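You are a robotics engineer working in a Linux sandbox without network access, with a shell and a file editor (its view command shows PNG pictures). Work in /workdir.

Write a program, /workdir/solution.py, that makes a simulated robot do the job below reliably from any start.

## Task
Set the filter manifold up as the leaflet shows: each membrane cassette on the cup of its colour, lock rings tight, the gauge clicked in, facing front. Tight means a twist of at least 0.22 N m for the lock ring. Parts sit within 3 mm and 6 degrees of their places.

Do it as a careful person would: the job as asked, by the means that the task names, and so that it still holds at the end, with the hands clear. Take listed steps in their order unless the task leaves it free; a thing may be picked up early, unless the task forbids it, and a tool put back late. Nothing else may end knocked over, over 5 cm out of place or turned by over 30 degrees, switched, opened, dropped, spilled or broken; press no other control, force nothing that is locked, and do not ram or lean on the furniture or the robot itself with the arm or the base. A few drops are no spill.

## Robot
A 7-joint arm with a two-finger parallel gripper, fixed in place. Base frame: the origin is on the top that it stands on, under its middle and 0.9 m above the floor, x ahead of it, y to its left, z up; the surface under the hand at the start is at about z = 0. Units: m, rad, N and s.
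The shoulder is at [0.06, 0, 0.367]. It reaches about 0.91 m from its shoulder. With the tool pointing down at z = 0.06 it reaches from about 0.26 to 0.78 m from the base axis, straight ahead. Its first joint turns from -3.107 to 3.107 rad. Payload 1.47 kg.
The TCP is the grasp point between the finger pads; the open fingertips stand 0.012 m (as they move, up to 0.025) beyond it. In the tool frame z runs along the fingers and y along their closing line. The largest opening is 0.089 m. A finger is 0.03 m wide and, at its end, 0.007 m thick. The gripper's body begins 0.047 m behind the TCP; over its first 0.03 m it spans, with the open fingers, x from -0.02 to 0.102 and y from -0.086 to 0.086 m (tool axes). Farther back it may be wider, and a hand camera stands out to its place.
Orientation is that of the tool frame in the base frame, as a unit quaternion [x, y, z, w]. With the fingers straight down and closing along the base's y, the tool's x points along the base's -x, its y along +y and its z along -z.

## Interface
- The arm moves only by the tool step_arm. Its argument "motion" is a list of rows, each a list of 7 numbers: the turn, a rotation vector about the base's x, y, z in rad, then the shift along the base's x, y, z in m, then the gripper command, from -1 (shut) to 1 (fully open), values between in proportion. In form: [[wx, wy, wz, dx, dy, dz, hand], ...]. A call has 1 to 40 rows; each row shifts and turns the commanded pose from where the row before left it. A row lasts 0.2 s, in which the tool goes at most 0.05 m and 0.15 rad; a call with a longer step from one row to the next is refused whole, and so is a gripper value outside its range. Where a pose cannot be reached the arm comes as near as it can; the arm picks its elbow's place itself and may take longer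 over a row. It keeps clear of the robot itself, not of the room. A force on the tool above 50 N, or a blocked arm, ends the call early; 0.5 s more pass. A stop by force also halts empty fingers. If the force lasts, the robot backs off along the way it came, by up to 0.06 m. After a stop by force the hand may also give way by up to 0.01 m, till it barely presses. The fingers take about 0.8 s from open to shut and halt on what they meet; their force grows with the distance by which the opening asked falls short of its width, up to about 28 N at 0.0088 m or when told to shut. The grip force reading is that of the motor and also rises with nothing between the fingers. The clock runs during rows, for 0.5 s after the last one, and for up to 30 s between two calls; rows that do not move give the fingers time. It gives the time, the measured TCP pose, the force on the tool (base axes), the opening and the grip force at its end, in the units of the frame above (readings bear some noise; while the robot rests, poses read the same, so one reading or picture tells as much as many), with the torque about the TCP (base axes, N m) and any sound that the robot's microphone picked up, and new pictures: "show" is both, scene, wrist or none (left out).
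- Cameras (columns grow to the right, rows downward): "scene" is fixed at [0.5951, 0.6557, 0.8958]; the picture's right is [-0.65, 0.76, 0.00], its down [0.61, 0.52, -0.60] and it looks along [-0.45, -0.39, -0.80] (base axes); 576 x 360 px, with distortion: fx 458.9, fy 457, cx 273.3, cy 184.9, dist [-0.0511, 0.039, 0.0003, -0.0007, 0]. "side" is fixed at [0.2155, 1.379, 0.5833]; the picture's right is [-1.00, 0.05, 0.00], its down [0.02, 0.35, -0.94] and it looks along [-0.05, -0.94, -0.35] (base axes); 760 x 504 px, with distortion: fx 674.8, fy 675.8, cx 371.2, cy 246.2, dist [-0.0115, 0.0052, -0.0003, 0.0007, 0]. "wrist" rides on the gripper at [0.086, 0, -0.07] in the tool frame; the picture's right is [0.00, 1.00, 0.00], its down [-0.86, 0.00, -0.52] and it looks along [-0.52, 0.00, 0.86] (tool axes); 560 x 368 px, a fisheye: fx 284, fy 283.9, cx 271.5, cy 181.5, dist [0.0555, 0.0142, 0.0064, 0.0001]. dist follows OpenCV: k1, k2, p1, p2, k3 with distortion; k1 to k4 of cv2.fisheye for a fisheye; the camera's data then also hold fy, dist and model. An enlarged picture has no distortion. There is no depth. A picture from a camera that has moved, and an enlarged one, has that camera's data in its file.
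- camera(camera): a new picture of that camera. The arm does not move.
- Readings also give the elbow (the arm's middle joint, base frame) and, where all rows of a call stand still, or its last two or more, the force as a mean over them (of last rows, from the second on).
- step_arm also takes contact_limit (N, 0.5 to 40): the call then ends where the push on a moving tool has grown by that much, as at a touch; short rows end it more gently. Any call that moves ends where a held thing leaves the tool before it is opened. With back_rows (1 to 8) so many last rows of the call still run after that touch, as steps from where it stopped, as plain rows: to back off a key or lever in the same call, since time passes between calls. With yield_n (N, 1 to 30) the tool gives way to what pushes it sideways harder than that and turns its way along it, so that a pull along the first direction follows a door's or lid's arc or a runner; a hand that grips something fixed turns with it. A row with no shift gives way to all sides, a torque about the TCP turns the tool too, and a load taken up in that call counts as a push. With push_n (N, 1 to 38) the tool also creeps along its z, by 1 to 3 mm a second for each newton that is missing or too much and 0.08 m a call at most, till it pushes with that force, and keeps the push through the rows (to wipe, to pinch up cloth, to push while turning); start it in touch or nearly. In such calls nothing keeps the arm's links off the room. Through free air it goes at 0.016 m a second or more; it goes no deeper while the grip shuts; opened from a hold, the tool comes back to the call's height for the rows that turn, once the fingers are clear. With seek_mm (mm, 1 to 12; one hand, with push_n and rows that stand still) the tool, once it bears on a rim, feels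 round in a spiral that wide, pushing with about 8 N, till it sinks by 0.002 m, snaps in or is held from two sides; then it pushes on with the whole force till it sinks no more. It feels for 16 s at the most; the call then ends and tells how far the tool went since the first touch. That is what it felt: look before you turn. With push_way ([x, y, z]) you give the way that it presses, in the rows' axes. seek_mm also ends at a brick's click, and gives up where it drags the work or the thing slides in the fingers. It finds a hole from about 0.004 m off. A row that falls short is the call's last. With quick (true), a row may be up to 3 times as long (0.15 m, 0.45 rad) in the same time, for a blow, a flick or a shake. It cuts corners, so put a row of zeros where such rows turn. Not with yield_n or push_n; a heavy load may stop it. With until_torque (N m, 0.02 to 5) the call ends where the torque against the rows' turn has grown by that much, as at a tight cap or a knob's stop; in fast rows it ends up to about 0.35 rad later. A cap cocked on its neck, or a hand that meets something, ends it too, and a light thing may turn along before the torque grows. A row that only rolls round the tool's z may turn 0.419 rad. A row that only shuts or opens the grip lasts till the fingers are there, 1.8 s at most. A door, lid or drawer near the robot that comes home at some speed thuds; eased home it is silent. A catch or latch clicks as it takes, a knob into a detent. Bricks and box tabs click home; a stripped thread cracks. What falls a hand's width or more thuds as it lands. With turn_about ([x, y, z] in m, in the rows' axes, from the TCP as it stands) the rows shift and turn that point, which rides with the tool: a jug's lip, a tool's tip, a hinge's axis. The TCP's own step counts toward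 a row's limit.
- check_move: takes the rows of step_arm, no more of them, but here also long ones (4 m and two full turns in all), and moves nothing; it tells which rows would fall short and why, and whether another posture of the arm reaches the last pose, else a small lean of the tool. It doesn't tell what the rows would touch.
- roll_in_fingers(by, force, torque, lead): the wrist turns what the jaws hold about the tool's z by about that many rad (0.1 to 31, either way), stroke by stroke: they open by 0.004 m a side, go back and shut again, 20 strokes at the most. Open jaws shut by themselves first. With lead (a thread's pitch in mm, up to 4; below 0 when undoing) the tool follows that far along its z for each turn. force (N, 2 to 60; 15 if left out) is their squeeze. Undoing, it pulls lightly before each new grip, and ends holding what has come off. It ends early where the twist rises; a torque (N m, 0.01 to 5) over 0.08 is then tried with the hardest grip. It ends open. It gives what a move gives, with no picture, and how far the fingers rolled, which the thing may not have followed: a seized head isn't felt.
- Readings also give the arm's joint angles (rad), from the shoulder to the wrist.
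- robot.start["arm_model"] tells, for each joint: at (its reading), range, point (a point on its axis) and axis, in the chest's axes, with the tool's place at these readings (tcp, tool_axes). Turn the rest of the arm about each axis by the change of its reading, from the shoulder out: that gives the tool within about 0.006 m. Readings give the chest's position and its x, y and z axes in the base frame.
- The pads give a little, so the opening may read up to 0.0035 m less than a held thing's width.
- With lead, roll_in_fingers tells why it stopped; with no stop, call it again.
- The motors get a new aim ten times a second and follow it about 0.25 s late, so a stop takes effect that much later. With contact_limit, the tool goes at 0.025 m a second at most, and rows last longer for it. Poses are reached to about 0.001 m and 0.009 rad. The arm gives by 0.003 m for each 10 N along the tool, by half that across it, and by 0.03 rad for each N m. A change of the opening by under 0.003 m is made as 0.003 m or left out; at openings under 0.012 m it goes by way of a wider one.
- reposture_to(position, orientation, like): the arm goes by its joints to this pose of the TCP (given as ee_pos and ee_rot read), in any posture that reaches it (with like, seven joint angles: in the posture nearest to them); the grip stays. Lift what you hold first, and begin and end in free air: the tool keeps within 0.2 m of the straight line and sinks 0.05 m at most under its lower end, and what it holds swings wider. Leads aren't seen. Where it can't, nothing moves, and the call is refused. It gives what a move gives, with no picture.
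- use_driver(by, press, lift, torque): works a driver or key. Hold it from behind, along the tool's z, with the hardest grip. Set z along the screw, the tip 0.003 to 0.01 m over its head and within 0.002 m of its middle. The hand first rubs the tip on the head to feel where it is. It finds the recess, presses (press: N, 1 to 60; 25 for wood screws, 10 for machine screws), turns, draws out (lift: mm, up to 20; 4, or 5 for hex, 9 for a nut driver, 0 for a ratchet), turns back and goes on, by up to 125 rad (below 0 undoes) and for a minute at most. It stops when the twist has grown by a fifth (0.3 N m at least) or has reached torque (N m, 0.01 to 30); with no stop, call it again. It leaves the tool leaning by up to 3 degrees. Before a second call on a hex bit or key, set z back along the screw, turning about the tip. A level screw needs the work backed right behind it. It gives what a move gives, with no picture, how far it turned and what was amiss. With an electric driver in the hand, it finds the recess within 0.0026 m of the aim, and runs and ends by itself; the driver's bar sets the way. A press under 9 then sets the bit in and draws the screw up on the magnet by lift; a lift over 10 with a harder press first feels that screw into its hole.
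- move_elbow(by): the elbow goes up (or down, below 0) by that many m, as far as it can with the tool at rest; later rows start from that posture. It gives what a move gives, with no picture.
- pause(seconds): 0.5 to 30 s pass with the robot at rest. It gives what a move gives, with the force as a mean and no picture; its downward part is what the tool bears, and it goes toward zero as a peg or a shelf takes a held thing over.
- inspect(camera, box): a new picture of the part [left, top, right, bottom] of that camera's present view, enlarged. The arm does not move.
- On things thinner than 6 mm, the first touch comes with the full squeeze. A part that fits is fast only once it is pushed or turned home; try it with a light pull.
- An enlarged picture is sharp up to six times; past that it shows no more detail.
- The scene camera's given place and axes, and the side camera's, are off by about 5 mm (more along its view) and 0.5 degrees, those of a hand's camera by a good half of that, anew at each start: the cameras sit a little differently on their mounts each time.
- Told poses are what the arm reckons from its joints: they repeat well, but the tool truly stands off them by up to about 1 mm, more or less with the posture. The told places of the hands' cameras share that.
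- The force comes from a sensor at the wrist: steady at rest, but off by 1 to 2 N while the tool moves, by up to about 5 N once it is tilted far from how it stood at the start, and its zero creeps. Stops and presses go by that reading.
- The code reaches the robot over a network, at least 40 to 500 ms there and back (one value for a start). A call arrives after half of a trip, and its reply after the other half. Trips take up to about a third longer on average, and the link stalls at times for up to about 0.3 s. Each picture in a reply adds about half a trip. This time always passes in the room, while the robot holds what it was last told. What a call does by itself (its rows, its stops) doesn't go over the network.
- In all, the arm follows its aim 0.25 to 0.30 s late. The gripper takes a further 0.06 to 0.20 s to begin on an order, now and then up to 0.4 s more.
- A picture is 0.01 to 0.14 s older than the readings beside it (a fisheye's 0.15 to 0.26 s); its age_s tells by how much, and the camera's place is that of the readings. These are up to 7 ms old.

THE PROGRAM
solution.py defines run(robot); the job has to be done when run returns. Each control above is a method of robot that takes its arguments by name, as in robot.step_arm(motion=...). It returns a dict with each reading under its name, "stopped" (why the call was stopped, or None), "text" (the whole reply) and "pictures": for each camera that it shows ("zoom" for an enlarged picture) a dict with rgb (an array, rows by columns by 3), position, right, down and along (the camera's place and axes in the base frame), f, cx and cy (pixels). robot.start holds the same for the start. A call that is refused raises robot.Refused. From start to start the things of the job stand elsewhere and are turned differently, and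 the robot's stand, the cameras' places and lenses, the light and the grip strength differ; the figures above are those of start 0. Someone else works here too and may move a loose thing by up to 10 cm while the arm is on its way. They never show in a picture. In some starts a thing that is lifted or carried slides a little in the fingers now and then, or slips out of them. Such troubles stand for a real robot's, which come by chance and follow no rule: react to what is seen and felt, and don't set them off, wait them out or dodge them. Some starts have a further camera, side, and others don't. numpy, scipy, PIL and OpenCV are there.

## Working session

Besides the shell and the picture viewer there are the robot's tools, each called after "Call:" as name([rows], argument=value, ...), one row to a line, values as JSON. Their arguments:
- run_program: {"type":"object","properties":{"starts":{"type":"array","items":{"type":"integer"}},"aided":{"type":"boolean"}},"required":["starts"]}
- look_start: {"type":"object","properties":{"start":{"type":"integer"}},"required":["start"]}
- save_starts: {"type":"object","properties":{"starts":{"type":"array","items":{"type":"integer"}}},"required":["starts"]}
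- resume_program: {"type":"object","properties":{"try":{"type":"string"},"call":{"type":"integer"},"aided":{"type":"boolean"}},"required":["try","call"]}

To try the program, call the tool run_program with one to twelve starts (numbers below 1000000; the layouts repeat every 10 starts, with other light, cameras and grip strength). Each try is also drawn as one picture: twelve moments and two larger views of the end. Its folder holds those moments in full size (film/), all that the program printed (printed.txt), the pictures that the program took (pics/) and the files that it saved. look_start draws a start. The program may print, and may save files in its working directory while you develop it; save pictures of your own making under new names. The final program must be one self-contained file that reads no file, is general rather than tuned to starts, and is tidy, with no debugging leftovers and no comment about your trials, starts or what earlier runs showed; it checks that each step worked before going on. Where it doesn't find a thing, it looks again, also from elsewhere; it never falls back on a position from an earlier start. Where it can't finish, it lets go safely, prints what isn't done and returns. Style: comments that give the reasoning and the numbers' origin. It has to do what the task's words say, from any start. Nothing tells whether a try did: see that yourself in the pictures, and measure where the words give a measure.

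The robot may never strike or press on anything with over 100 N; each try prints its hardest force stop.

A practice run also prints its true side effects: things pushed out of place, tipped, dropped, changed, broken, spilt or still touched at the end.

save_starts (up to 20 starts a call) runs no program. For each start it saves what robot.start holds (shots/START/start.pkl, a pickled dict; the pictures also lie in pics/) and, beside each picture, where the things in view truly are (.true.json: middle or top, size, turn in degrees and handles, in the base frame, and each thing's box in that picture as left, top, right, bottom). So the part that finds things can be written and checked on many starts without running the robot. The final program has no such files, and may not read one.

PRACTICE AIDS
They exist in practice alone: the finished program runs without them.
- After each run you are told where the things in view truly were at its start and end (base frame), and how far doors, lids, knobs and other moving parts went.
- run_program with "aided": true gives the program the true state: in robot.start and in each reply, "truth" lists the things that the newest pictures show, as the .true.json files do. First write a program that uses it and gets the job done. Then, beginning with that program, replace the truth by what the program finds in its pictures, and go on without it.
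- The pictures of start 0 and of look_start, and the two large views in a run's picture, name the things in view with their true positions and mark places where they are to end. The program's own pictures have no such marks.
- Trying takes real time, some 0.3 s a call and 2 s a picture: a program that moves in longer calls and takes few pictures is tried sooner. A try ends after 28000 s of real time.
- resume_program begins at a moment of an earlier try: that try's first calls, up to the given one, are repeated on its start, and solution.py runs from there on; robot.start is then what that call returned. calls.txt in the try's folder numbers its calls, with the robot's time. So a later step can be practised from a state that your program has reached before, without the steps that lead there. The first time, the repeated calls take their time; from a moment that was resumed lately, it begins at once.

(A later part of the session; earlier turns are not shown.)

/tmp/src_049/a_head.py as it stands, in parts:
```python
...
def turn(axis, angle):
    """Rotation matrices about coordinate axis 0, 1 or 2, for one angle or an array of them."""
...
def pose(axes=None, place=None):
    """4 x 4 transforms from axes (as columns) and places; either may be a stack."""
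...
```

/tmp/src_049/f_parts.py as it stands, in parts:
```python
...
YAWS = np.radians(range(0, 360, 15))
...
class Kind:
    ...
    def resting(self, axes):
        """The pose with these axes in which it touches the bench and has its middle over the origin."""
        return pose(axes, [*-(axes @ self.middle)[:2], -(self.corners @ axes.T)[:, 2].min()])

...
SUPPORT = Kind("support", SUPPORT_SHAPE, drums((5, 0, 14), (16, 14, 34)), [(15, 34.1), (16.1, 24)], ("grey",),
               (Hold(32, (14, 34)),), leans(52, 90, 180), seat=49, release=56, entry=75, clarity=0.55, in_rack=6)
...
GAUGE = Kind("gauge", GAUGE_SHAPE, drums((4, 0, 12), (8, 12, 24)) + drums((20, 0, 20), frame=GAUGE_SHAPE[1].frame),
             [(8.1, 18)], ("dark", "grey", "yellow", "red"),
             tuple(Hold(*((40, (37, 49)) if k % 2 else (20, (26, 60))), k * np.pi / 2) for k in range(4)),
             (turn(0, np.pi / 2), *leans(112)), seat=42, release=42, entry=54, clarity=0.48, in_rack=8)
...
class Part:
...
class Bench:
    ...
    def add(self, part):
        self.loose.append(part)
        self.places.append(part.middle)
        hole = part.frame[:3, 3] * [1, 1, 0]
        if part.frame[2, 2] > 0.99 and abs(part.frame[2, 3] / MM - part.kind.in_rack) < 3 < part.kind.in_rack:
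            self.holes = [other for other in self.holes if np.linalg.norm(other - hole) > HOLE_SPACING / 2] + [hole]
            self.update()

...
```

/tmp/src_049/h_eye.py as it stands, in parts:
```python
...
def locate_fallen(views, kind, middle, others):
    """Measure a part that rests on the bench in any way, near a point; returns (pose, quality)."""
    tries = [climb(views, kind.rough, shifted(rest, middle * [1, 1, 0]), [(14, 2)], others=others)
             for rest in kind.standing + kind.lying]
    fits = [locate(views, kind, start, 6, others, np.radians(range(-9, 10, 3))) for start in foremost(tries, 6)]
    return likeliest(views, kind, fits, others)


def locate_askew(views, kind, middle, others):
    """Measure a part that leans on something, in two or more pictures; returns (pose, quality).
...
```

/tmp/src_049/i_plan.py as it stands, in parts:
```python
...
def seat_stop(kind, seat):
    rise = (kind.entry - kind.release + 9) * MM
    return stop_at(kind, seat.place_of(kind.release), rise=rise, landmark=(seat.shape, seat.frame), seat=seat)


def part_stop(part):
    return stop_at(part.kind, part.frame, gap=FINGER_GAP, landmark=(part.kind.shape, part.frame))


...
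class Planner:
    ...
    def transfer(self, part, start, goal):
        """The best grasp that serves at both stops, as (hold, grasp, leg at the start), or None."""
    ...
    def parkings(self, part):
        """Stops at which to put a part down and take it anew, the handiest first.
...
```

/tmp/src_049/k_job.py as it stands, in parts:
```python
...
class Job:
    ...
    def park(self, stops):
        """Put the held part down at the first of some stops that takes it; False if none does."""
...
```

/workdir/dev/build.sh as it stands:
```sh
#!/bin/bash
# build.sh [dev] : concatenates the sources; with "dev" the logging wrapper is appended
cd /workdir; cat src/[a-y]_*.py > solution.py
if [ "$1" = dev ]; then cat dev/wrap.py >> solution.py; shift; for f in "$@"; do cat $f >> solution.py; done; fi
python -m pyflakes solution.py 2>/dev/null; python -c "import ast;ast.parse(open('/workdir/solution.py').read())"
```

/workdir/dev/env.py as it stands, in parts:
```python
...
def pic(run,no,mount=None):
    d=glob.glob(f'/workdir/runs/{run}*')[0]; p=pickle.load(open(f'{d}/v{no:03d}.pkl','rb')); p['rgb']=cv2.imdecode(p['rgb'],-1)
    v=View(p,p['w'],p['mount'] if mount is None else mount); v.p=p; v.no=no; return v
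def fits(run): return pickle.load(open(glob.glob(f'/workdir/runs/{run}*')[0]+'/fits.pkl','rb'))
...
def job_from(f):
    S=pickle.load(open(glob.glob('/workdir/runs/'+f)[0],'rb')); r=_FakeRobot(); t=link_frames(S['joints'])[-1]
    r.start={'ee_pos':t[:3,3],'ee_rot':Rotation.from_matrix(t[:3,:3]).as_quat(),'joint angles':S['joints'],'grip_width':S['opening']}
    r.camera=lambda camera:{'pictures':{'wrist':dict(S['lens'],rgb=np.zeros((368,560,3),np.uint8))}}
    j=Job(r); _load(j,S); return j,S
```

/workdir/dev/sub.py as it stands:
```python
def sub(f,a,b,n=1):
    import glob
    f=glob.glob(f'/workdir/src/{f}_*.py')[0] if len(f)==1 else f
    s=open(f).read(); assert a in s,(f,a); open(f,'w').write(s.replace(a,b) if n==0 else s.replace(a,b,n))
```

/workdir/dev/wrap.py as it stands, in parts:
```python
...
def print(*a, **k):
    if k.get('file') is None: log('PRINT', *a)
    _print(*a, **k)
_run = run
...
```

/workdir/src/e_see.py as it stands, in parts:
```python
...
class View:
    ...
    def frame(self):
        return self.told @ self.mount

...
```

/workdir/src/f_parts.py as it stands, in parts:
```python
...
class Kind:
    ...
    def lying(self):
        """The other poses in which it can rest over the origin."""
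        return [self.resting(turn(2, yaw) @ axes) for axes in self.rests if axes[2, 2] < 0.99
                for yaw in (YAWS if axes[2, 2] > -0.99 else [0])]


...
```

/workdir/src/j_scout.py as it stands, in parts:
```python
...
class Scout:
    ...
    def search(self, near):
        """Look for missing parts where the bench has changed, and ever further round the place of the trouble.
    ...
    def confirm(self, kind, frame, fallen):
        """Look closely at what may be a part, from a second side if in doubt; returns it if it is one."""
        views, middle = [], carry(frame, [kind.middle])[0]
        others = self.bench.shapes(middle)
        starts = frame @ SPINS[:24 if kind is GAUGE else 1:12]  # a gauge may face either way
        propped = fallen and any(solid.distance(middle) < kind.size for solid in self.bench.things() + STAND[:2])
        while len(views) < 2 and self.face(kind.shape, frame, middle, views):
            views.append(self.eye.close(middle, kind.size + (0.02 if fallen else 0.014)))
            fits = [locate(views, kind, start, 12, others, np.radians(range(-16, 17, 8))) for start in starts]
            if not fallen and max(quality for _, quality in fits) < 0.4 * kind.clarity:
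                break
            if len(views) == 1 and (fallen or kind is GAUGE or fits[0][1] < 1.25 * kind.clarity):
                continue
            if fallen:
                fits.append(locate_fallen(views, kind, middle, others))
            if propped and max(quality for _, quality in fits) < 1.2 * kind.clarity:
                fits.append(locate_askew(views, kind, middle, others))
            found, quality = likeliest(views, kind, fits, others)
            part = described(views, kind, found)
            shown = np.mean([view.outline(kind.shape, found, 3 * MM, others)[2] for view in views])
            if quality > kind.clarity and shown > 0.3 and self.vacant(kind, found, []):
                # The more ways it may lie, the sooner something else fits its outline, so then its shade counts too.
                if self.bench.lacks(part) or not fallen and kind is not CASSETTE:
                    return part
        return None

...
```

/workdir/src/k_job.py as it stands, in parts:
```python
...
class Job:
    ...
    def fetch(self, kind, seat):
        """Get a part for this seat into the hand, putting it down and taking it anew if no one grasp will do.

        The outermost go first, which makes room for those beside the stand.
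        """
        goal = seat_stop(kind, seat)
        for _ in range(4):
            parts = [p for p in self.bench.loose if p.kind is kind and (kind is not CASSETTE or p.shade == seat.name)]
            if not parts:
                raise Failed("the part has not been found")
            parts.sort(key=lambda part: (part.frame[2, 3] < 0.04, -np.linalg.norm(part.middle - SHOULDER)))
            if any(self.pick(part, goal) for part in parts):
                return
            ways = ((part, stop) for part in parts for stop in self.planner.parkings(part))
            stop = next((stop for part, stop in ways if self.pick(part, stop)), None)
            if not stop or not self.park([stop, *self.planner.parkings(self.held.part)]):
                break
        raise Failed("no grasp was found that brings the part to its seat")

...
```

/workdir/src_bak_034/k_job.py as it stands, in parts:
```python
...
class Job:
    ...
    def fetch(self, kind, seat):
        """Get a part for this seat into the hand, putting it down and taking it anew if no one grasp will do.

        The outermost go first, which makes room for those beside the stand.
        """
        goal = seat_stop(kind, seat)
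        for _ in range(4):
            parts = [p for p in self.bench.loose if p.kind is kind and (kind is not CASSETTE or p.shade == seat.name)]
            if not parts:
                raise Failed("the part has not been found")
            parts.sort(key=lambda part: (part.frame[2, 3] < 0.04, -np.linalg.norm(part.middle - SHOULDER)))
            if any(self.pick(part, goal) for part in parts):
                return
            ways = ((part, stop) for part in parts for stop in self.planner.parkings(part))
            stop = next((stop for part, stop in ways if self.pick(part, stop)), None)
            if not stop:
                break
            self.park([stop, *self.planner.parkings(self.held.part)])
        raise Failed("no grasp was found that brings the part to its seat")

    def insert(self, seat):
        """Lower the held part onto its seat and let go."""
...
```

Call:
run_program(starts=[87,71], aided=true)

```text
start 87: the program ran to its end; ended at 1511 s after 867 calls; force stops 0; side effects: none; picture: runs/050_start87/film.png
truly, at the start (base frame, m): filter manifold middle [0.312, -0.05, 0.038], turned -87.0 degrees; filter support middle [0.123, -0.185, 0.023], turned -88.0 degrees; blue membrane cassette middle [0.121, 0.26, 0.006], turned -122.0 degrees; filter funnel middle [0.292, 0.157, 0.038], turned -104.0 degrees; filter support middle [0.126, -0.245, 0.023], turned -88.0 degrees; yellow membrane cassette middle [0.115, 0.352, 0.006], turned -114.0 degrees; filter funnel middle [0.241, 0.289, 0.038], turned -73.0 degrees; filter support middle [0.128, -0.305, 0.023], turned -88.0 degrees; red membrane cassette middle [0.207, 0.152, 0.006], turned -63.0 degrees; filter funnel middle [0.349, 0.302, 0.038],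 turned -54.0 degrees; lock ring middle [0.207, -0.198, 0.016], turned -88.0 degrees; lock ring middle [0.315, -0.332, 0.016], turned -122.0 degrees; lock ring middle [0.372, -0.451, 0.016], turned -84.0 degrees; vacuum gauge middle [0.131, -0.365, 0.04], turned -88.0 degrees
truly, at the end (base frame, m): filter manifold middle [0.312, -0.05, 0.038], turned -87.0 degrees; blue membrane cassette middle [0.308, 0.03, 0.084], turned 169.0 degrees; filter funnel middle [0.317, -0.15, 0.121], turned 125.0 degrees; yellow membrane cassette middle [0.313, -0.06, 0.084], turned -127.0 degrees; filter funnel middle [0.312, -0.06, 0.121], turned -100.0 degrees; red membrane cassette middle [0.317, -0.15, 0.084], turned -150.0 degrees; filter funnel middle [0.308, 0.03, 0.121], turned -69.0 degrees; lock ring middle [0.313, -0.06, 0.09], turned -70.0 degrees; lock ring middle [0.308, 0.03, 0.09], turned -135.0 degrees; lock ring middle [0.317, -0.15, 0.09], turned -116.0 degrees; vacuum gauge middle [0.319, -0.202, 0.074], turned -87.0 degrees; stem holder middle [0.127, -0.275, 0.01], turned -88.0 degrees; filter manifold leaflet middle [0.481, -0.061, 0.133], turned -90.0 degrees
cassette (red): the fingers did not close on the part
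The manifold is set up.

start 71: the program ran to its end; ended at 1729 s after 797 calls; force stops 0; side effects: none; picture: runs/050_start71/film.png
truly, at the start (base frame, m): filter manifold middle [0.291, 0.098, 0.038], turned -115.0 degrees; blue membrane cassette middle [0.125, 0.249, 0.006], turned -86.0 degrees; filter funnel middle [0.317, 0.324, 0.038], turned -77.0 degrees; yellow membrane cassette middle [0.164, 0.363, 0.006], turned -94.0 degrees; filter funnel middle [0.243, 0.39, 0.038], turned -67.0 degrees; filter support middle [0.142, -0.256, 0.023], turned -60.0 degrees; red membrane cassette middle [0.079, 0.284, 0.006], turned -56.0 degrees; filter funnel middle [0.36, 0.493, 0.038], turned -115.0 degrees; lock ring middle [0.266, -0.159, 0.016], turned -102.0 degrees; lock ring middle [0.348, -0.21, 0.016], turned -67.0 degrees; lock ring middle [0.261, -0.322, 0.016], turned -107.0 degrees; vacuum gauge middle [0.172, -0.308, 0.04], turned -60.0 degrees; filter manifold leaflet middle [0.565, 0.055, 0.133], turned -102.0 degrees
truly, at the end (base frame, m): filter manifold middle [0.291, 0.098, 0.038], turned -115.0 degrees; filter support middle [0.287, 0.089, 0.066], turned 51.0 degrees; blue membrane cassette middle [0.125, 0.249, 0.006], turned -86.0 degrees; filter funnel middle [0.317, 0.324, 0.038], turned -77.0 degrees; filter support middle [0.325, 0.171, 0.066], turned -37.0 degrees; yellow membrane cassette middle [0.164, 0.363, 0.006], turned -94.0 degrees; filter funnel middle [0.243, 0.39, 0.038], turned -67.0 degrees; filter support middle [0.017, -0.42, 0.017], turned -45.0 degrees; red membrane cassette middle [0.079, 0.284, 0.006], turned -56.0 degrees; filter funnel middle [0.36, 0.493, 0.038], turned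 -115.0 degrees; lock ring middle [0.266, -0.159, 0.016], turned -102.0 degrees; lock ring middle [0.348, -0.21, 0.016], turned -67.0 degrees; lock ring middle [0.261, -0.322, 0.016], turned -107.0 degrees; vacuum gauge middle [0.171, -0.309, 0.04], turned -60.0 degrees; filter manifold leaflet middle [0.565, 0.055, 0.133], turned -102.0 degrees; stem holder middle [0.125, -0.231, 0.01], turned -60.0 degrees
support (blue): the seat is not seen where it was
support (red): no grasp was found that brings the part to its seat
support (red): no grasp was found that brings the part to its seat
support (red): no grasp was found that brings the part to its seat
support (red): no grasp was found that brings the part to its seat
support (red): no grasp was found that brings the part to its seat
support (red): no grasp was found that brings the part to its seat
support (red): no grasp was found that brings the part to its seat
support (red): no grasp was found that brings the part to its seat
support (red): no grasp was found that brings the part to its seat
support (red): no grasp was found that brings the part to its seat
support (red): no grasp was found that brings the part to its seat
Stopped: too many troubles in a row.  Not done: support (red), cassette (blue), cassette (yellow), cassette (red), funnel (blue), funnel (yellow), funnel (red), lock ring (blue), lock ring (yellow), lock ring (red), gauge (port).
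```

```bash
cd /workdir; F='===\|PRINT\|confirm\|transfer.*lean\|cpu\|stop:\|PUT\|sweep\|calibrate'; grep "$F" runs/050_start71/log.txt | cut -c1-140 | awk 'NR>16' | head -52; echo; grep "$F" runs/050_start87/log.txt | cut -c1-140 | awk 'NR>16' | grep -v "fit\|seat (" | head -30
```

```text
[122 210s] === test set_down
[122 210s] transfer support lean 15 width 32 cost 0.3 seat (2s)
[144 249s]    step_arm stop: stopped in row 22: the force on the tool changed by as much  heard None F [-0.2, 0.0, -0.2] z 0.0495
[167 302s] confirm None (5s)
[173 314s] confirm None (14s)
[179 335s] confirm None (16s)
[185 357s] confirm None (13s)
[191 378s] confirm None (5s)
[244 444s] sweep 14 (3s)
[250 483s] confirm None (5s)
[257 497s] confirm None (15s)
[263 519s] confirm None (14s)
[310 553s] confirm None (13s)
[318 578s] confirm None (5s)
[343 646s] confirm None (13s)
[349 669s] confirm None (12s)
[419 804s] sweep 12 (7s)
[419 804s] confirm None (0s)
[419 804s] confirm None (0s)
[430 855s] confirm None (5s)
[444 881s] confirm None (6s)
[444 881s] === test shift
[444 881s] === fit support blue
[444 881s] transfer support lean 15 width 32 cost 0.4 seat (2s)
[470 918s] PRINT support (blue): the seat is not seen where it was
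[470 918s] === regain [345.3 226.8 163.9]
[504 996s] confirm None (5s)
[511 1010s] confirm None (5s)
[518 1022s] confirm None (12s)
[526 1043s] confirm None (14s)
[533 1064s] confirm support grey mid [  83.3 -123.7   35.1] tilt 49.6 support err [ 2.3 29.3 12.1] truetilt 0 (13s)
[592 1148s] sweep 14 (1s)
[619 1200s] calibrate 14 mount [ 1.7 -1.1  1.5] [ 2.7 -2.4 -1.7] places [[324.8, 170.9, 61.0], [287.1, 88.8, 61.1], [249.5, 6.6, 61.4], [227
[619 1200s] calibrate 15 mount [ 1.7 -1.   1.7] [ 3.5 -2.  -1.2] places [[324.8, 170.9, 60.9], [287.1, 88.8, 60.9], [249.5, 6.7, 61.2], [227
[619 1200s] === fit support blue
[619 1200s] transfer support lean 15 width 32 cost 0.2 seat (2s)
[648 1246s] === fit support yellow
[648 1246s] transfer support lean 15 width 32 cost 1.1 seat (2s)
[656 1263s] transfer support lean 15 width 32 cost 0.8 seat (2s)
[694 1310s] === fit support red
[694 1310s] PRINT support (red): no grasp was found that brings the part to its seat
[694 1310s] === regain [308.5  95.8 162.3]
[705 1349s] === fit support red
[705 1349s] PRINT support (red): no grasp was found that brings the part to its seat
[705 1349s] === regain [305.3   6.6 215.9]
[715 1387s] === fit support red
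[715 1387s] PRINT support (red): no grasp was found that brings the part to its seat
[715 1387s] === regain [276.4 -12.5 200.6]
[725 1425s] === fit support red
[725 1425s] PRINT support (red): no grasp was found that brings the part to its seat
[725 1425s] === regain [276.2 -12.4 200.9]
[735 1463s] === fit support red

[123 227s] === put support 90
[123 227s] transfer support lean 30 width 32 cost 0.7 park [ -27. -450.   16.] (2s)
[169 331s] confirm support grey mid [ -10.3 -449.9   15.9] tilt 90.1 support err [-0.3  0.1 -0.1] truetilt 90 (5s)
[169 331s] === put support 160
[169 331s] transfer support lean 90 width 32 cost 0.4 park [ -15.8 -490.    37.4] (1s)
[218 431s] confirm support grey mid [  -6.1 -490.2   16.9] tilt 179.9 support err [-0.1 -0.2 -0.1] truetilt 180 (4s)
[218 431s] === put lock ring 90
[218 431s] transfer lock ring lean 15 width 52 cost 0.2 park [ 214.5 -490.    26. ] (1s)
[264 513s] confirm lock ring grey mid [ 230.8 -490.    26. ] tilt 89.8 lock ring err [-0.2  0.  -0. ] truetilt 90 (5s)
[264 513s] === put lock ring 150
[264 513s] transfer lock ring lean 75 width 52 cost 0.3 park [ 222.2 -490.    39.8] (2s)
[309 595s] confirm lock ring grey mid [ 218.3 -496.6   15.2] tilt 179.9 lock ring err [ 0.3  0.4 -0.8] truetilt 180 (4s)
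[309 595s] === put funnel 80
[309 595s] transfer funnel lean 15 width 29 cost 0.2 park [-46.9 430.   18.2] (2s)
[372 712s] confirm funnel grey mid [ -8.6 429.6  16.8] tilt 93.5 funnel err [-0.6 -0.4  0.8] truetilt 93 (6s)
[433 806s] transfer support lean 120 width 32 cost 0.5 park [ -27. -490.   16.] (1s)
[559 1002s] PRINT cassette (red): the fingers did not close on the part
[559 1002s] === regain [205.9 149.7  31.7]
[583 1046s] confirm cassette red mid [228.5 225.2   5.5] tilt 0.1 cassette err [-0.5 -0.8 -0.5] truetilt 0 (3s)
[733 1275s]    step_arm stop: stopped in row 32: the force on the tool changed by as much  heard None F [-0.4, 0.1, -1.3] z 0.1163
[762 1325s]    step_arm stop: stopped in row 32: the force on the tool changed by as much  heard None F [-0.2, -0.2, 0.1] z 0.1176
[763 1327s]    step_arm stop: stopped in row 3: the force on the tool changed by as much a heard None F [-0.3, -0.1, 0.2] z 0.1175
[769 1334s] transfer lock ring lean 105 width 52 cost 0.5 park [ -25.5 -490.    26. ] (1s)
[826 1456s]    step_arm stop: stopped in row 32: the force on the tool changed by as much  heard None F [-0.7, -0.2, 0.2] z 0.1087
[827 1457s]    step_arm stop: stopped in row 2: the force on the tool changed by as much a heard None F [-0.5, -0.1, 0.2] z 0.1087
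[856 1495s]    step_arm stop: stopped in row 8: the force on the tool changed by as much a heard None F [-0.8, 0.1, 0.2] z 0.0915
[857 1496s]    step_arm stop: stopped in row 3: the force on the tool changed by as much a heard None F [-0.7, 0.1, 0.6] z 0.0915
[858 1499s]    step_arm stop: stopped in row 8: the force on the tool changed by as much a heard snap F [-0.7, -0.2, -0.5] z 0.0902
[865 1507s] PRINT The manifold is set up.
[867 1511s] cpu 343.648909779 real 2173.488427400589
```

```bash
cd /workdir; grep "circle\|candidates\|TRUTH filter support\|locate_fallen\|locate_askew" runs/050_start71/log.txt | cut -c1-200 | awk -F'[[ ]' '$2>=140 && $2<=200 || $2>=526 && $2<=533'; grep "candidates" runs/050_start71/log.txt | cut -c1-200 | tail -4
```

```text
[140 242s]    TRUTH filter support [  17. -420.   95.] tilt 0 yaw -45.0
[144 249s]    TRUTH filter support [  17. -420.   17.] tilt 0 yaw -45.0
[160 272s] circle [  14.8 -416.5  128.9] views [47, 48, 49, 50] (1s)
[160 272s] candidates support spots 47 [[16.0, -418.0, 23.0, 0], [16.0, -418.0, 17.0, 180], [179.0, -256.0, 14.0, 52], [133.0, -274.0, 36.0, 90], [192.0, -306.0, 36.0, 90], [36.0, -418.0, 14.0, 52]] (
[167 302s]    locate_fallen [51, 52] q 0.23 at [  14.4 -416.3    5.6] tilt 1.3 support err [-2.8  4.   5.6] truetilt 0 (3s)
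[173 314s]    locate_fallen [53, 54] q 0.34 at [ 142.8 -275.1   16. ] tilt 90.8 support err [ 45.5 -61.5  -7.2] truetilt 0 (4s)
[173 314s]    fit g/locate_askew [53, 54] q 0.30 at [ 145.2 -278.7   31.9] tilt 91.3 support err [ 47.9 -65.1   8.5] truetilt 0
[173 314s]    fit g/locate_askew [53, 54] q 0.29 at [ 145.6 -279.2   31.9] tilt 91.3 support err [ 48.3 -65.6   8.5] truetilt 0
[173 314s]    fit g/locate_askew [53, 54] q 0.37 at [ 173.  -263.8   16.7] tilt 40.0 support err [ 51.6 -64.3   6.7] truetilt 0
[173 314s]    fit g/locate_askew [53, 54] q 0.14 at [ 167.1 -233.6   35.9] tilt 134.8 support err [ 50.7 -39.9   0.9] truetilt 0
[173 314s]    fit g/locate_askew [53, 54] q 0.19 at [ 159.1 -250.6   35.8] tilt 108.1 support err [ 49.2 -61.6   7.5] truetilt 0
[173 314s]    fit g/locate_askew [53, 54] q 0.12 at [ 148.3 -281.2   34. ] tilt 93.5 support err [ 51.7 -69.   10. ] truetilt 0
[173 314s]    fit g/locate_askew [53, 54] q 0.38 at [ 173.4 -263.3   17.9] tilt 40.0 support err [ 52.  -63.8   7.9] truetilt 0
[173 314s]    fit g/locate_askew [53, 54] q 0.17 at [ 158.9 -252.8   35. ] tilt 101.5 support err [ 51.6 -63.8   8.6] truetilt 0
[173 314s]    locate_askew [53, 54] q 0.38 at [ 173.4 -263.3   17.9] tilt 40.0 support err [ 52.  -63.8   7.9] truetilt 0 (8s)
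[179 335s]    locate_fallen [55, 56] q 0.26 at [ 141.8 -275.4   15.7] tilt 90.2 support err [ 21.2 -55.8  -7.3] truetilt 0 (4s)
[179 335s]    fit g/locate_askew [55, 56] q 0.33 at [ 160.  -265.8   13.2] tilt 54.3 support err [ 36.1 -67.8   0.1] truetilt 0
[179 335s]    fit g/locate_askew [55, 56] q 0.29 at [ 126.1 -269.6   29.7] tilt 58.9 support err [ 26.6 -57.2  15.5] truetilt 0
[179 335s]    fit g/locate_askew [55, 56] q 0.30 at [ 163.1 -252.9   25.5] tilt 54.3 support err [ 39.2 -54.9  12.5] truetilt 0
[179 335s]    fit g/locate_askew [55, 56] q 0.30 at [ 163.4 -252.9   26. ] tilt 54.3 support err [ 39.4 -54.9  12.9] truetilt 0
[179 335s]    fit g/locate_askew [55, 56] q 0.12 at [ 140.1 -263.3   29. ] tilt 126.6 support err [ 17.2 -50.2  -4.1] truetilt 0
[179 335s]    fit g/locate_askew [55, 56] q 0.15 at [ 142.6 -292.7   60.2] tilt 126.8 support err [ 18.6 -81.4  27. ] truetilt 0
[179 335s]    fit g/locate_askew [55, 56] q 0.12 at [ 140.8 -295.7   62.8] tilt 134.5 support err [ 21.8 -80.7  27.9] truetilt 0
[179 335s]    fit g/locate_askew [55, 56] q 0.30 at [ 126.8 -268.1   27.6] tilt 58.9 support err [ 27.3 -55.7  13.4] truetilt 0
[179 335s]    locate_askew [55, 56] q 0.33 at [ 160.  -265.8   13.2] tilt 54.3 support err [ 36.1 -67.8   0.1] truetilt 0 (10s)
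[185 357s]    locate_fallen [57, 58] q 0.20 at [ 205.  -335.    15.6] tilt 90.3 support err [  84.3 -115.4   -7.5] truetilt 0 (4s)
[185 357s]    fit g/locate_askew [57, 58] q 0.35 at [ 176.6 -320.    24.7] tilt 107.4 support err [  78.6 -106.8   -3.4] truetilt 0
[185 357s]    fit g/locate_askew [57, 58] q 0.14 at [ 164.8 -297.9   24.6] tilt 111.6 support err [ 67.  -86.   -4.6] truetilt 0
[185 357s]    fit g/locate_askew [57, 58] q 0.16 at [ 178.2 -315.7   31.9] tilt 104.4 support err [  80.  -101.8    4.7] truetilt 0
[185 357s]    fit g/locate_askew [57, 58] q 0.20 at [ 197.1 -310.7   36.5] tilt 158.9 support err [  82.3 -111.2   -2.4] truetilt 0
[185 357s]    fit g/locate_askew [57, 58] q 0.19 at [ 197.6 -311.2   37.5] tilt 151.8 support err [  84.7 -114.2   -0.5] truetilt 0
[185 357s]    fit g/locate_askew [57, 58] q 0.16 at [ 197.7 -311.2   37.1] tilt 155.6 support err [  84.  -113.    -1.4] truetilt 0
[185 357s]    fit g/locate_askew [57, 58] q 0.26 at [ 182.9 -295.5   13.8] tilt 64.0 support err [  78.6 -103.7   -1.8] truetilt 0
[185 357s]    fit g/locate_askew [57, 58] q 0.37 at [ 176.4 -319.7   24.7] tilt 107.4 support err [  78.4 -106.5   -3.3] truetilt 0
[185 357s]    locate_askew [57, 58] q 0.37 at [ 176.4 -319.7   24.7] tilt 107.4 support err [  78.4 -106.5   -3.3] truetilt 0 (8s)
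[191 378s]    locate_fallen [59, 60] q 0.26 at [  22.3 -416.9    5.7] tilt 1.4 support err [5.  3.  5.7] truetilt 0 (4s)
[526 1043s]    locate_fallen [135, 136] q 0.15 at [ 388.9 -226.1    3.5] tilt 51.9 support err [235.4  35.6  -9. ] truetilt 0 (4s)
[526 1043s]    fit g/locate_askew [135, 136] q 0.18 at [ 371.9 -240.7   -2.7] tilt 43.9 support err [223.   25.  -13.5] truetilt 0
[526 1043s]    fit g/locate_askew [135, 136] q 0.10 at [ 376.9 -197.1   23.4] tilt 61.0 support err [223.9  51.    8.7] truetilt 0
[526 1043s]    fit g/locate_askew [135, 136] q 0.20 at [ 372.4 -238.5   -1.9] tilt 40.5 support err [224.   26.7 -12. ] truetilt 0
[526 1043s]    fit g/locate_askew [135, 136] q 0.13 at [ 381.6 -209.9   -6.8] tilt 39.6 support err [229.8  46.  -16.7] truetilt 0
[526 1043s]    fit g/locate_askew [135, 136] q 0.11 at [ 375.  -211.3   16.8] tilt 48.2 support err [223.5  38.6   5.2] truetilt 0
[526 1043s]    fit g/locate_askew [135, 136] q 0.20 at [ 371.8 -247.2    0.3] tilt 52.1 support err [223.2  20.8 -12.2] truetilt 0
[526 1043s]    fit g/locate_askew [135, 136] q 0.07 at [ 372.8 -236.1    2.5] tilt 27.4 support err [225.5  16.3  -5.4] truetilt 0
[526 1043s]    fit g/locate_askew [135, 136] q 0.10 at [ 374.6 -218.5    8.8] tilt 53.7 support err [224.4  28.3  -4.2] truetilt 0
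[526 1043s]    locate_askew [135, 136] q 0.13 at [ 381.6 -209.9   -6.8] tilt 39.6 support err [229.8  46.  -16.7] truetilt 0 (9s)
[533 1064s]    locate_fallen [137, 138] q 0.44 at [  68.9 -125.2    4.1] tilt 51.8 support err [-7.3 15.3 -8.4] truetilt 0 (4s)
[533 1064s]    fit g/locate_askew [137, 138] q 0.29 at [  77.  -126.     9.5] tilt 47.5 support err [-2.3 14.6 -2. ] truetilt 0
[533 1064s]    fit g/locate_askew [137, 138] q 0.40 at [  71.  -132.4    6.3] tilt 38.5 support err [-5.1 11.2 -3.4] truetilt 0
[533 1064s]    fit g/locate_askew [137, 138] q 0.53 at [  70.7 -130.9    4.6] tilt 38.6 support err [-5.8 12.4 -5.1] truetilt 0
[533 1064s]    fit g/locate_askew [137, 138] q 0.34 at [  90.5 -127.8    8.6] tilt 46.1 support err [ 5.2 13.8 -2.6] truetilt 0
[533 1064s]    fit g/locate_askew [137, 138] q 0.31 at [  86.2 -122.2   10.8] tilt 53.8 support err [ 3.1 17.2 -2.2] truetilt 0
[533 1064s]    fit g/locate_askew [137, 138] q 0.39 at [  81.  -133.4    4.5] tilt 31.8 support err [ 0.  10.7 -4.1] truetilt 0
[533 1064s]    fit g/locate_askew [137, 138] q 0.42 at [  93.8 -128.1    5.1] tilt 47.8 support err [ 6.9 13.7 -6.5] truetilt 0
[533 1064s]    fit g/locate_askew [137, 138] q 0.55 at [  91.  -131.5    4.3] tilt 37.4 support err [ 5.6 12.1 -5.2] truetilt 0
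[533 1064s]    locate_askew [137, 138] q 0.55 at [  91.  -131.5    4.3] tilt 37.4 support err [ 5.6 12.1 -5.2] truetilt 0 (8s)
[244 444s] candidates support spots 80 [[0.0, -426.0, 14.0, 52], [346.0, -252.0, 16.0, 90], [158.0, -318.0, 36.0, 90], [112.0, -120.0, 16.0, 90], [1.0, -410.0, 14.0, 52]] (46s)
[336 607s] candidates support spots 142 [[238.0, -61.0, 14.0, 52], [248.0, -55.0, 14.0, 52], [353.0, 462.0, 23.0, 0]] (69s)
[419 804s] candidates support spots 322 [[208.0, 700.0, 14.0, 52], [428.0, 773.0, 14.0, 52], [214.0, 562.0, 17.0, 180], [-109.0, 228.0, 14.0, 52]] (165s)
[497 957s] candidates support spots 73 [[18.0, -412.0, 23.0, 0], [20.0, -438.0, 14.0, 52], [102.0, -128.0, 14.0, 52], [383.0, -224.0, 16.0, 90], [83.0, -124.0, 34.0, 52], [109.0, -206.0, 34.0, 52]] (2
```

```bash
cd /workdir; cat > /tmp/e8.py <<'EOF'
exec(open('/workdir/dev/sub.py').read())
sub('f','''        """The other poses in which it can rest over the origin."""
        return [self.resting(turn(2, yaw) @ axes) for axes in self.rests if axes[2, 2] < 0.99
                for yaw in (YAWS if axes[2, 2] > -0.99 else [0])]
''','''        """The other poses in which it can rest over the origin; it may even stand on the end of its stem."""
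        on_stem = [self.resting(frame[:3, :3]) for frame in self.standing if self.in_rack]
        return on_stem + [self.resting(turn(2, yaw) @ axes) for axes in self.rests if axes[2, 2] < 0.99
                          for yaw in (YAWS if axes[2, 2] > -0.99 else [0])]
''')
sub('j','''            if propped and max(quality for _, quality in fits) < 1.2 * kind.clarity:
                fits.append(locate_askew(views, kind, middle, others))
''','''            if propped and max(quality for _, quality in fits) < 1.2 * kind.clarity:
                askew = locate_askew(views, kind, middle, others)
                if askew[1] > 1.2 * kind.clarity:  # so free a pose fits much by chance
                    fits.append(askew)
''')
sub('k','''            if not stop or not self.park([stop, *self.planner.parkings(self.held.part)]):
                break
''','''            if not stop:
                self.bench.loose.remove(parts[-1])  # it may be no part at all, or lie otherwise than it seemed
                self.scout.search(parts[-1].middle)
            if not stop or not self.park([stop, *self.planner.parkings(self.held.part)]):
                break
''')
EOF
python /tmp/e8.py; cat > /tmp/t4.py <<'EOF'
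exec(open('/workdir/dev/env.py').read())
V=[pic('050_start71',n) for n in (51,52)]
f,q=locate_fallen(V,SUPPORT,np.array([.016,-.418,.023]),[]); print(f[:3,3],f[:3,2],q)
j,S=job_from('050_start71/s0444.pkl'); b=j.bench
for kind,seat in ((SUPPORT,b.seats[1]),(GAUGE,b.seats[3])):
    part=Part(kind,pose(place=[.017,-.42,0]),'grey'); b.add(part); print(len(b.holes)); r=j.planner.transfer(part,part_stop(part),seat_stop(kind,seat)); print(r[0],r[2].cost); b.loose.remove(part)
EOF
python /tmp/t4.py; grep -n "lying" src/*.py | cut -c1-140
```

```text
[ 0.0158 -0.4192 -0.0006] [-0.0014 -0.0049  1.    ] 0.7994994219629739
4
Hold(width=32, band=(14, 34), spin=0.0) 0.3834141866638631
4
Hold(width=20, band=(26, 60), spin=0.0) 0.5353321078858393
src/f_parts.py:102:    def lying(self):
src/h_eye.py:105:             for rest in kind.standing + kind.lying]
src/h_eye.py:118:        axes = np.array([rest[:3, :3] for rest in kind.standing + kind.lying])
src/j_scout.py:193:        found = scan(views, kind.rough, kind.middle, kind.standing + kind.lying * fallen, spots, suits, most)
src/j_scout.py:200:            found += scan(views, kind.rough, kind.middle, kind.lying, [h + RACK_HEIGHT * UP for h in holes], suits, 2)
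```

```bash
cd /workdir; cat > /tmp/xpress.py <<'EOF'
def experiment(robot):
    _G['cpu'] = 1500
    press = Job.press
    def press2(s, tool, force):
        Job.press = press; return False
    Job.press = press2
    _run(robot)
EOF
cp -r src /tmp/src_051; dev/build.sh dev /tmp/xpress.py
```

```text
(no output)
```

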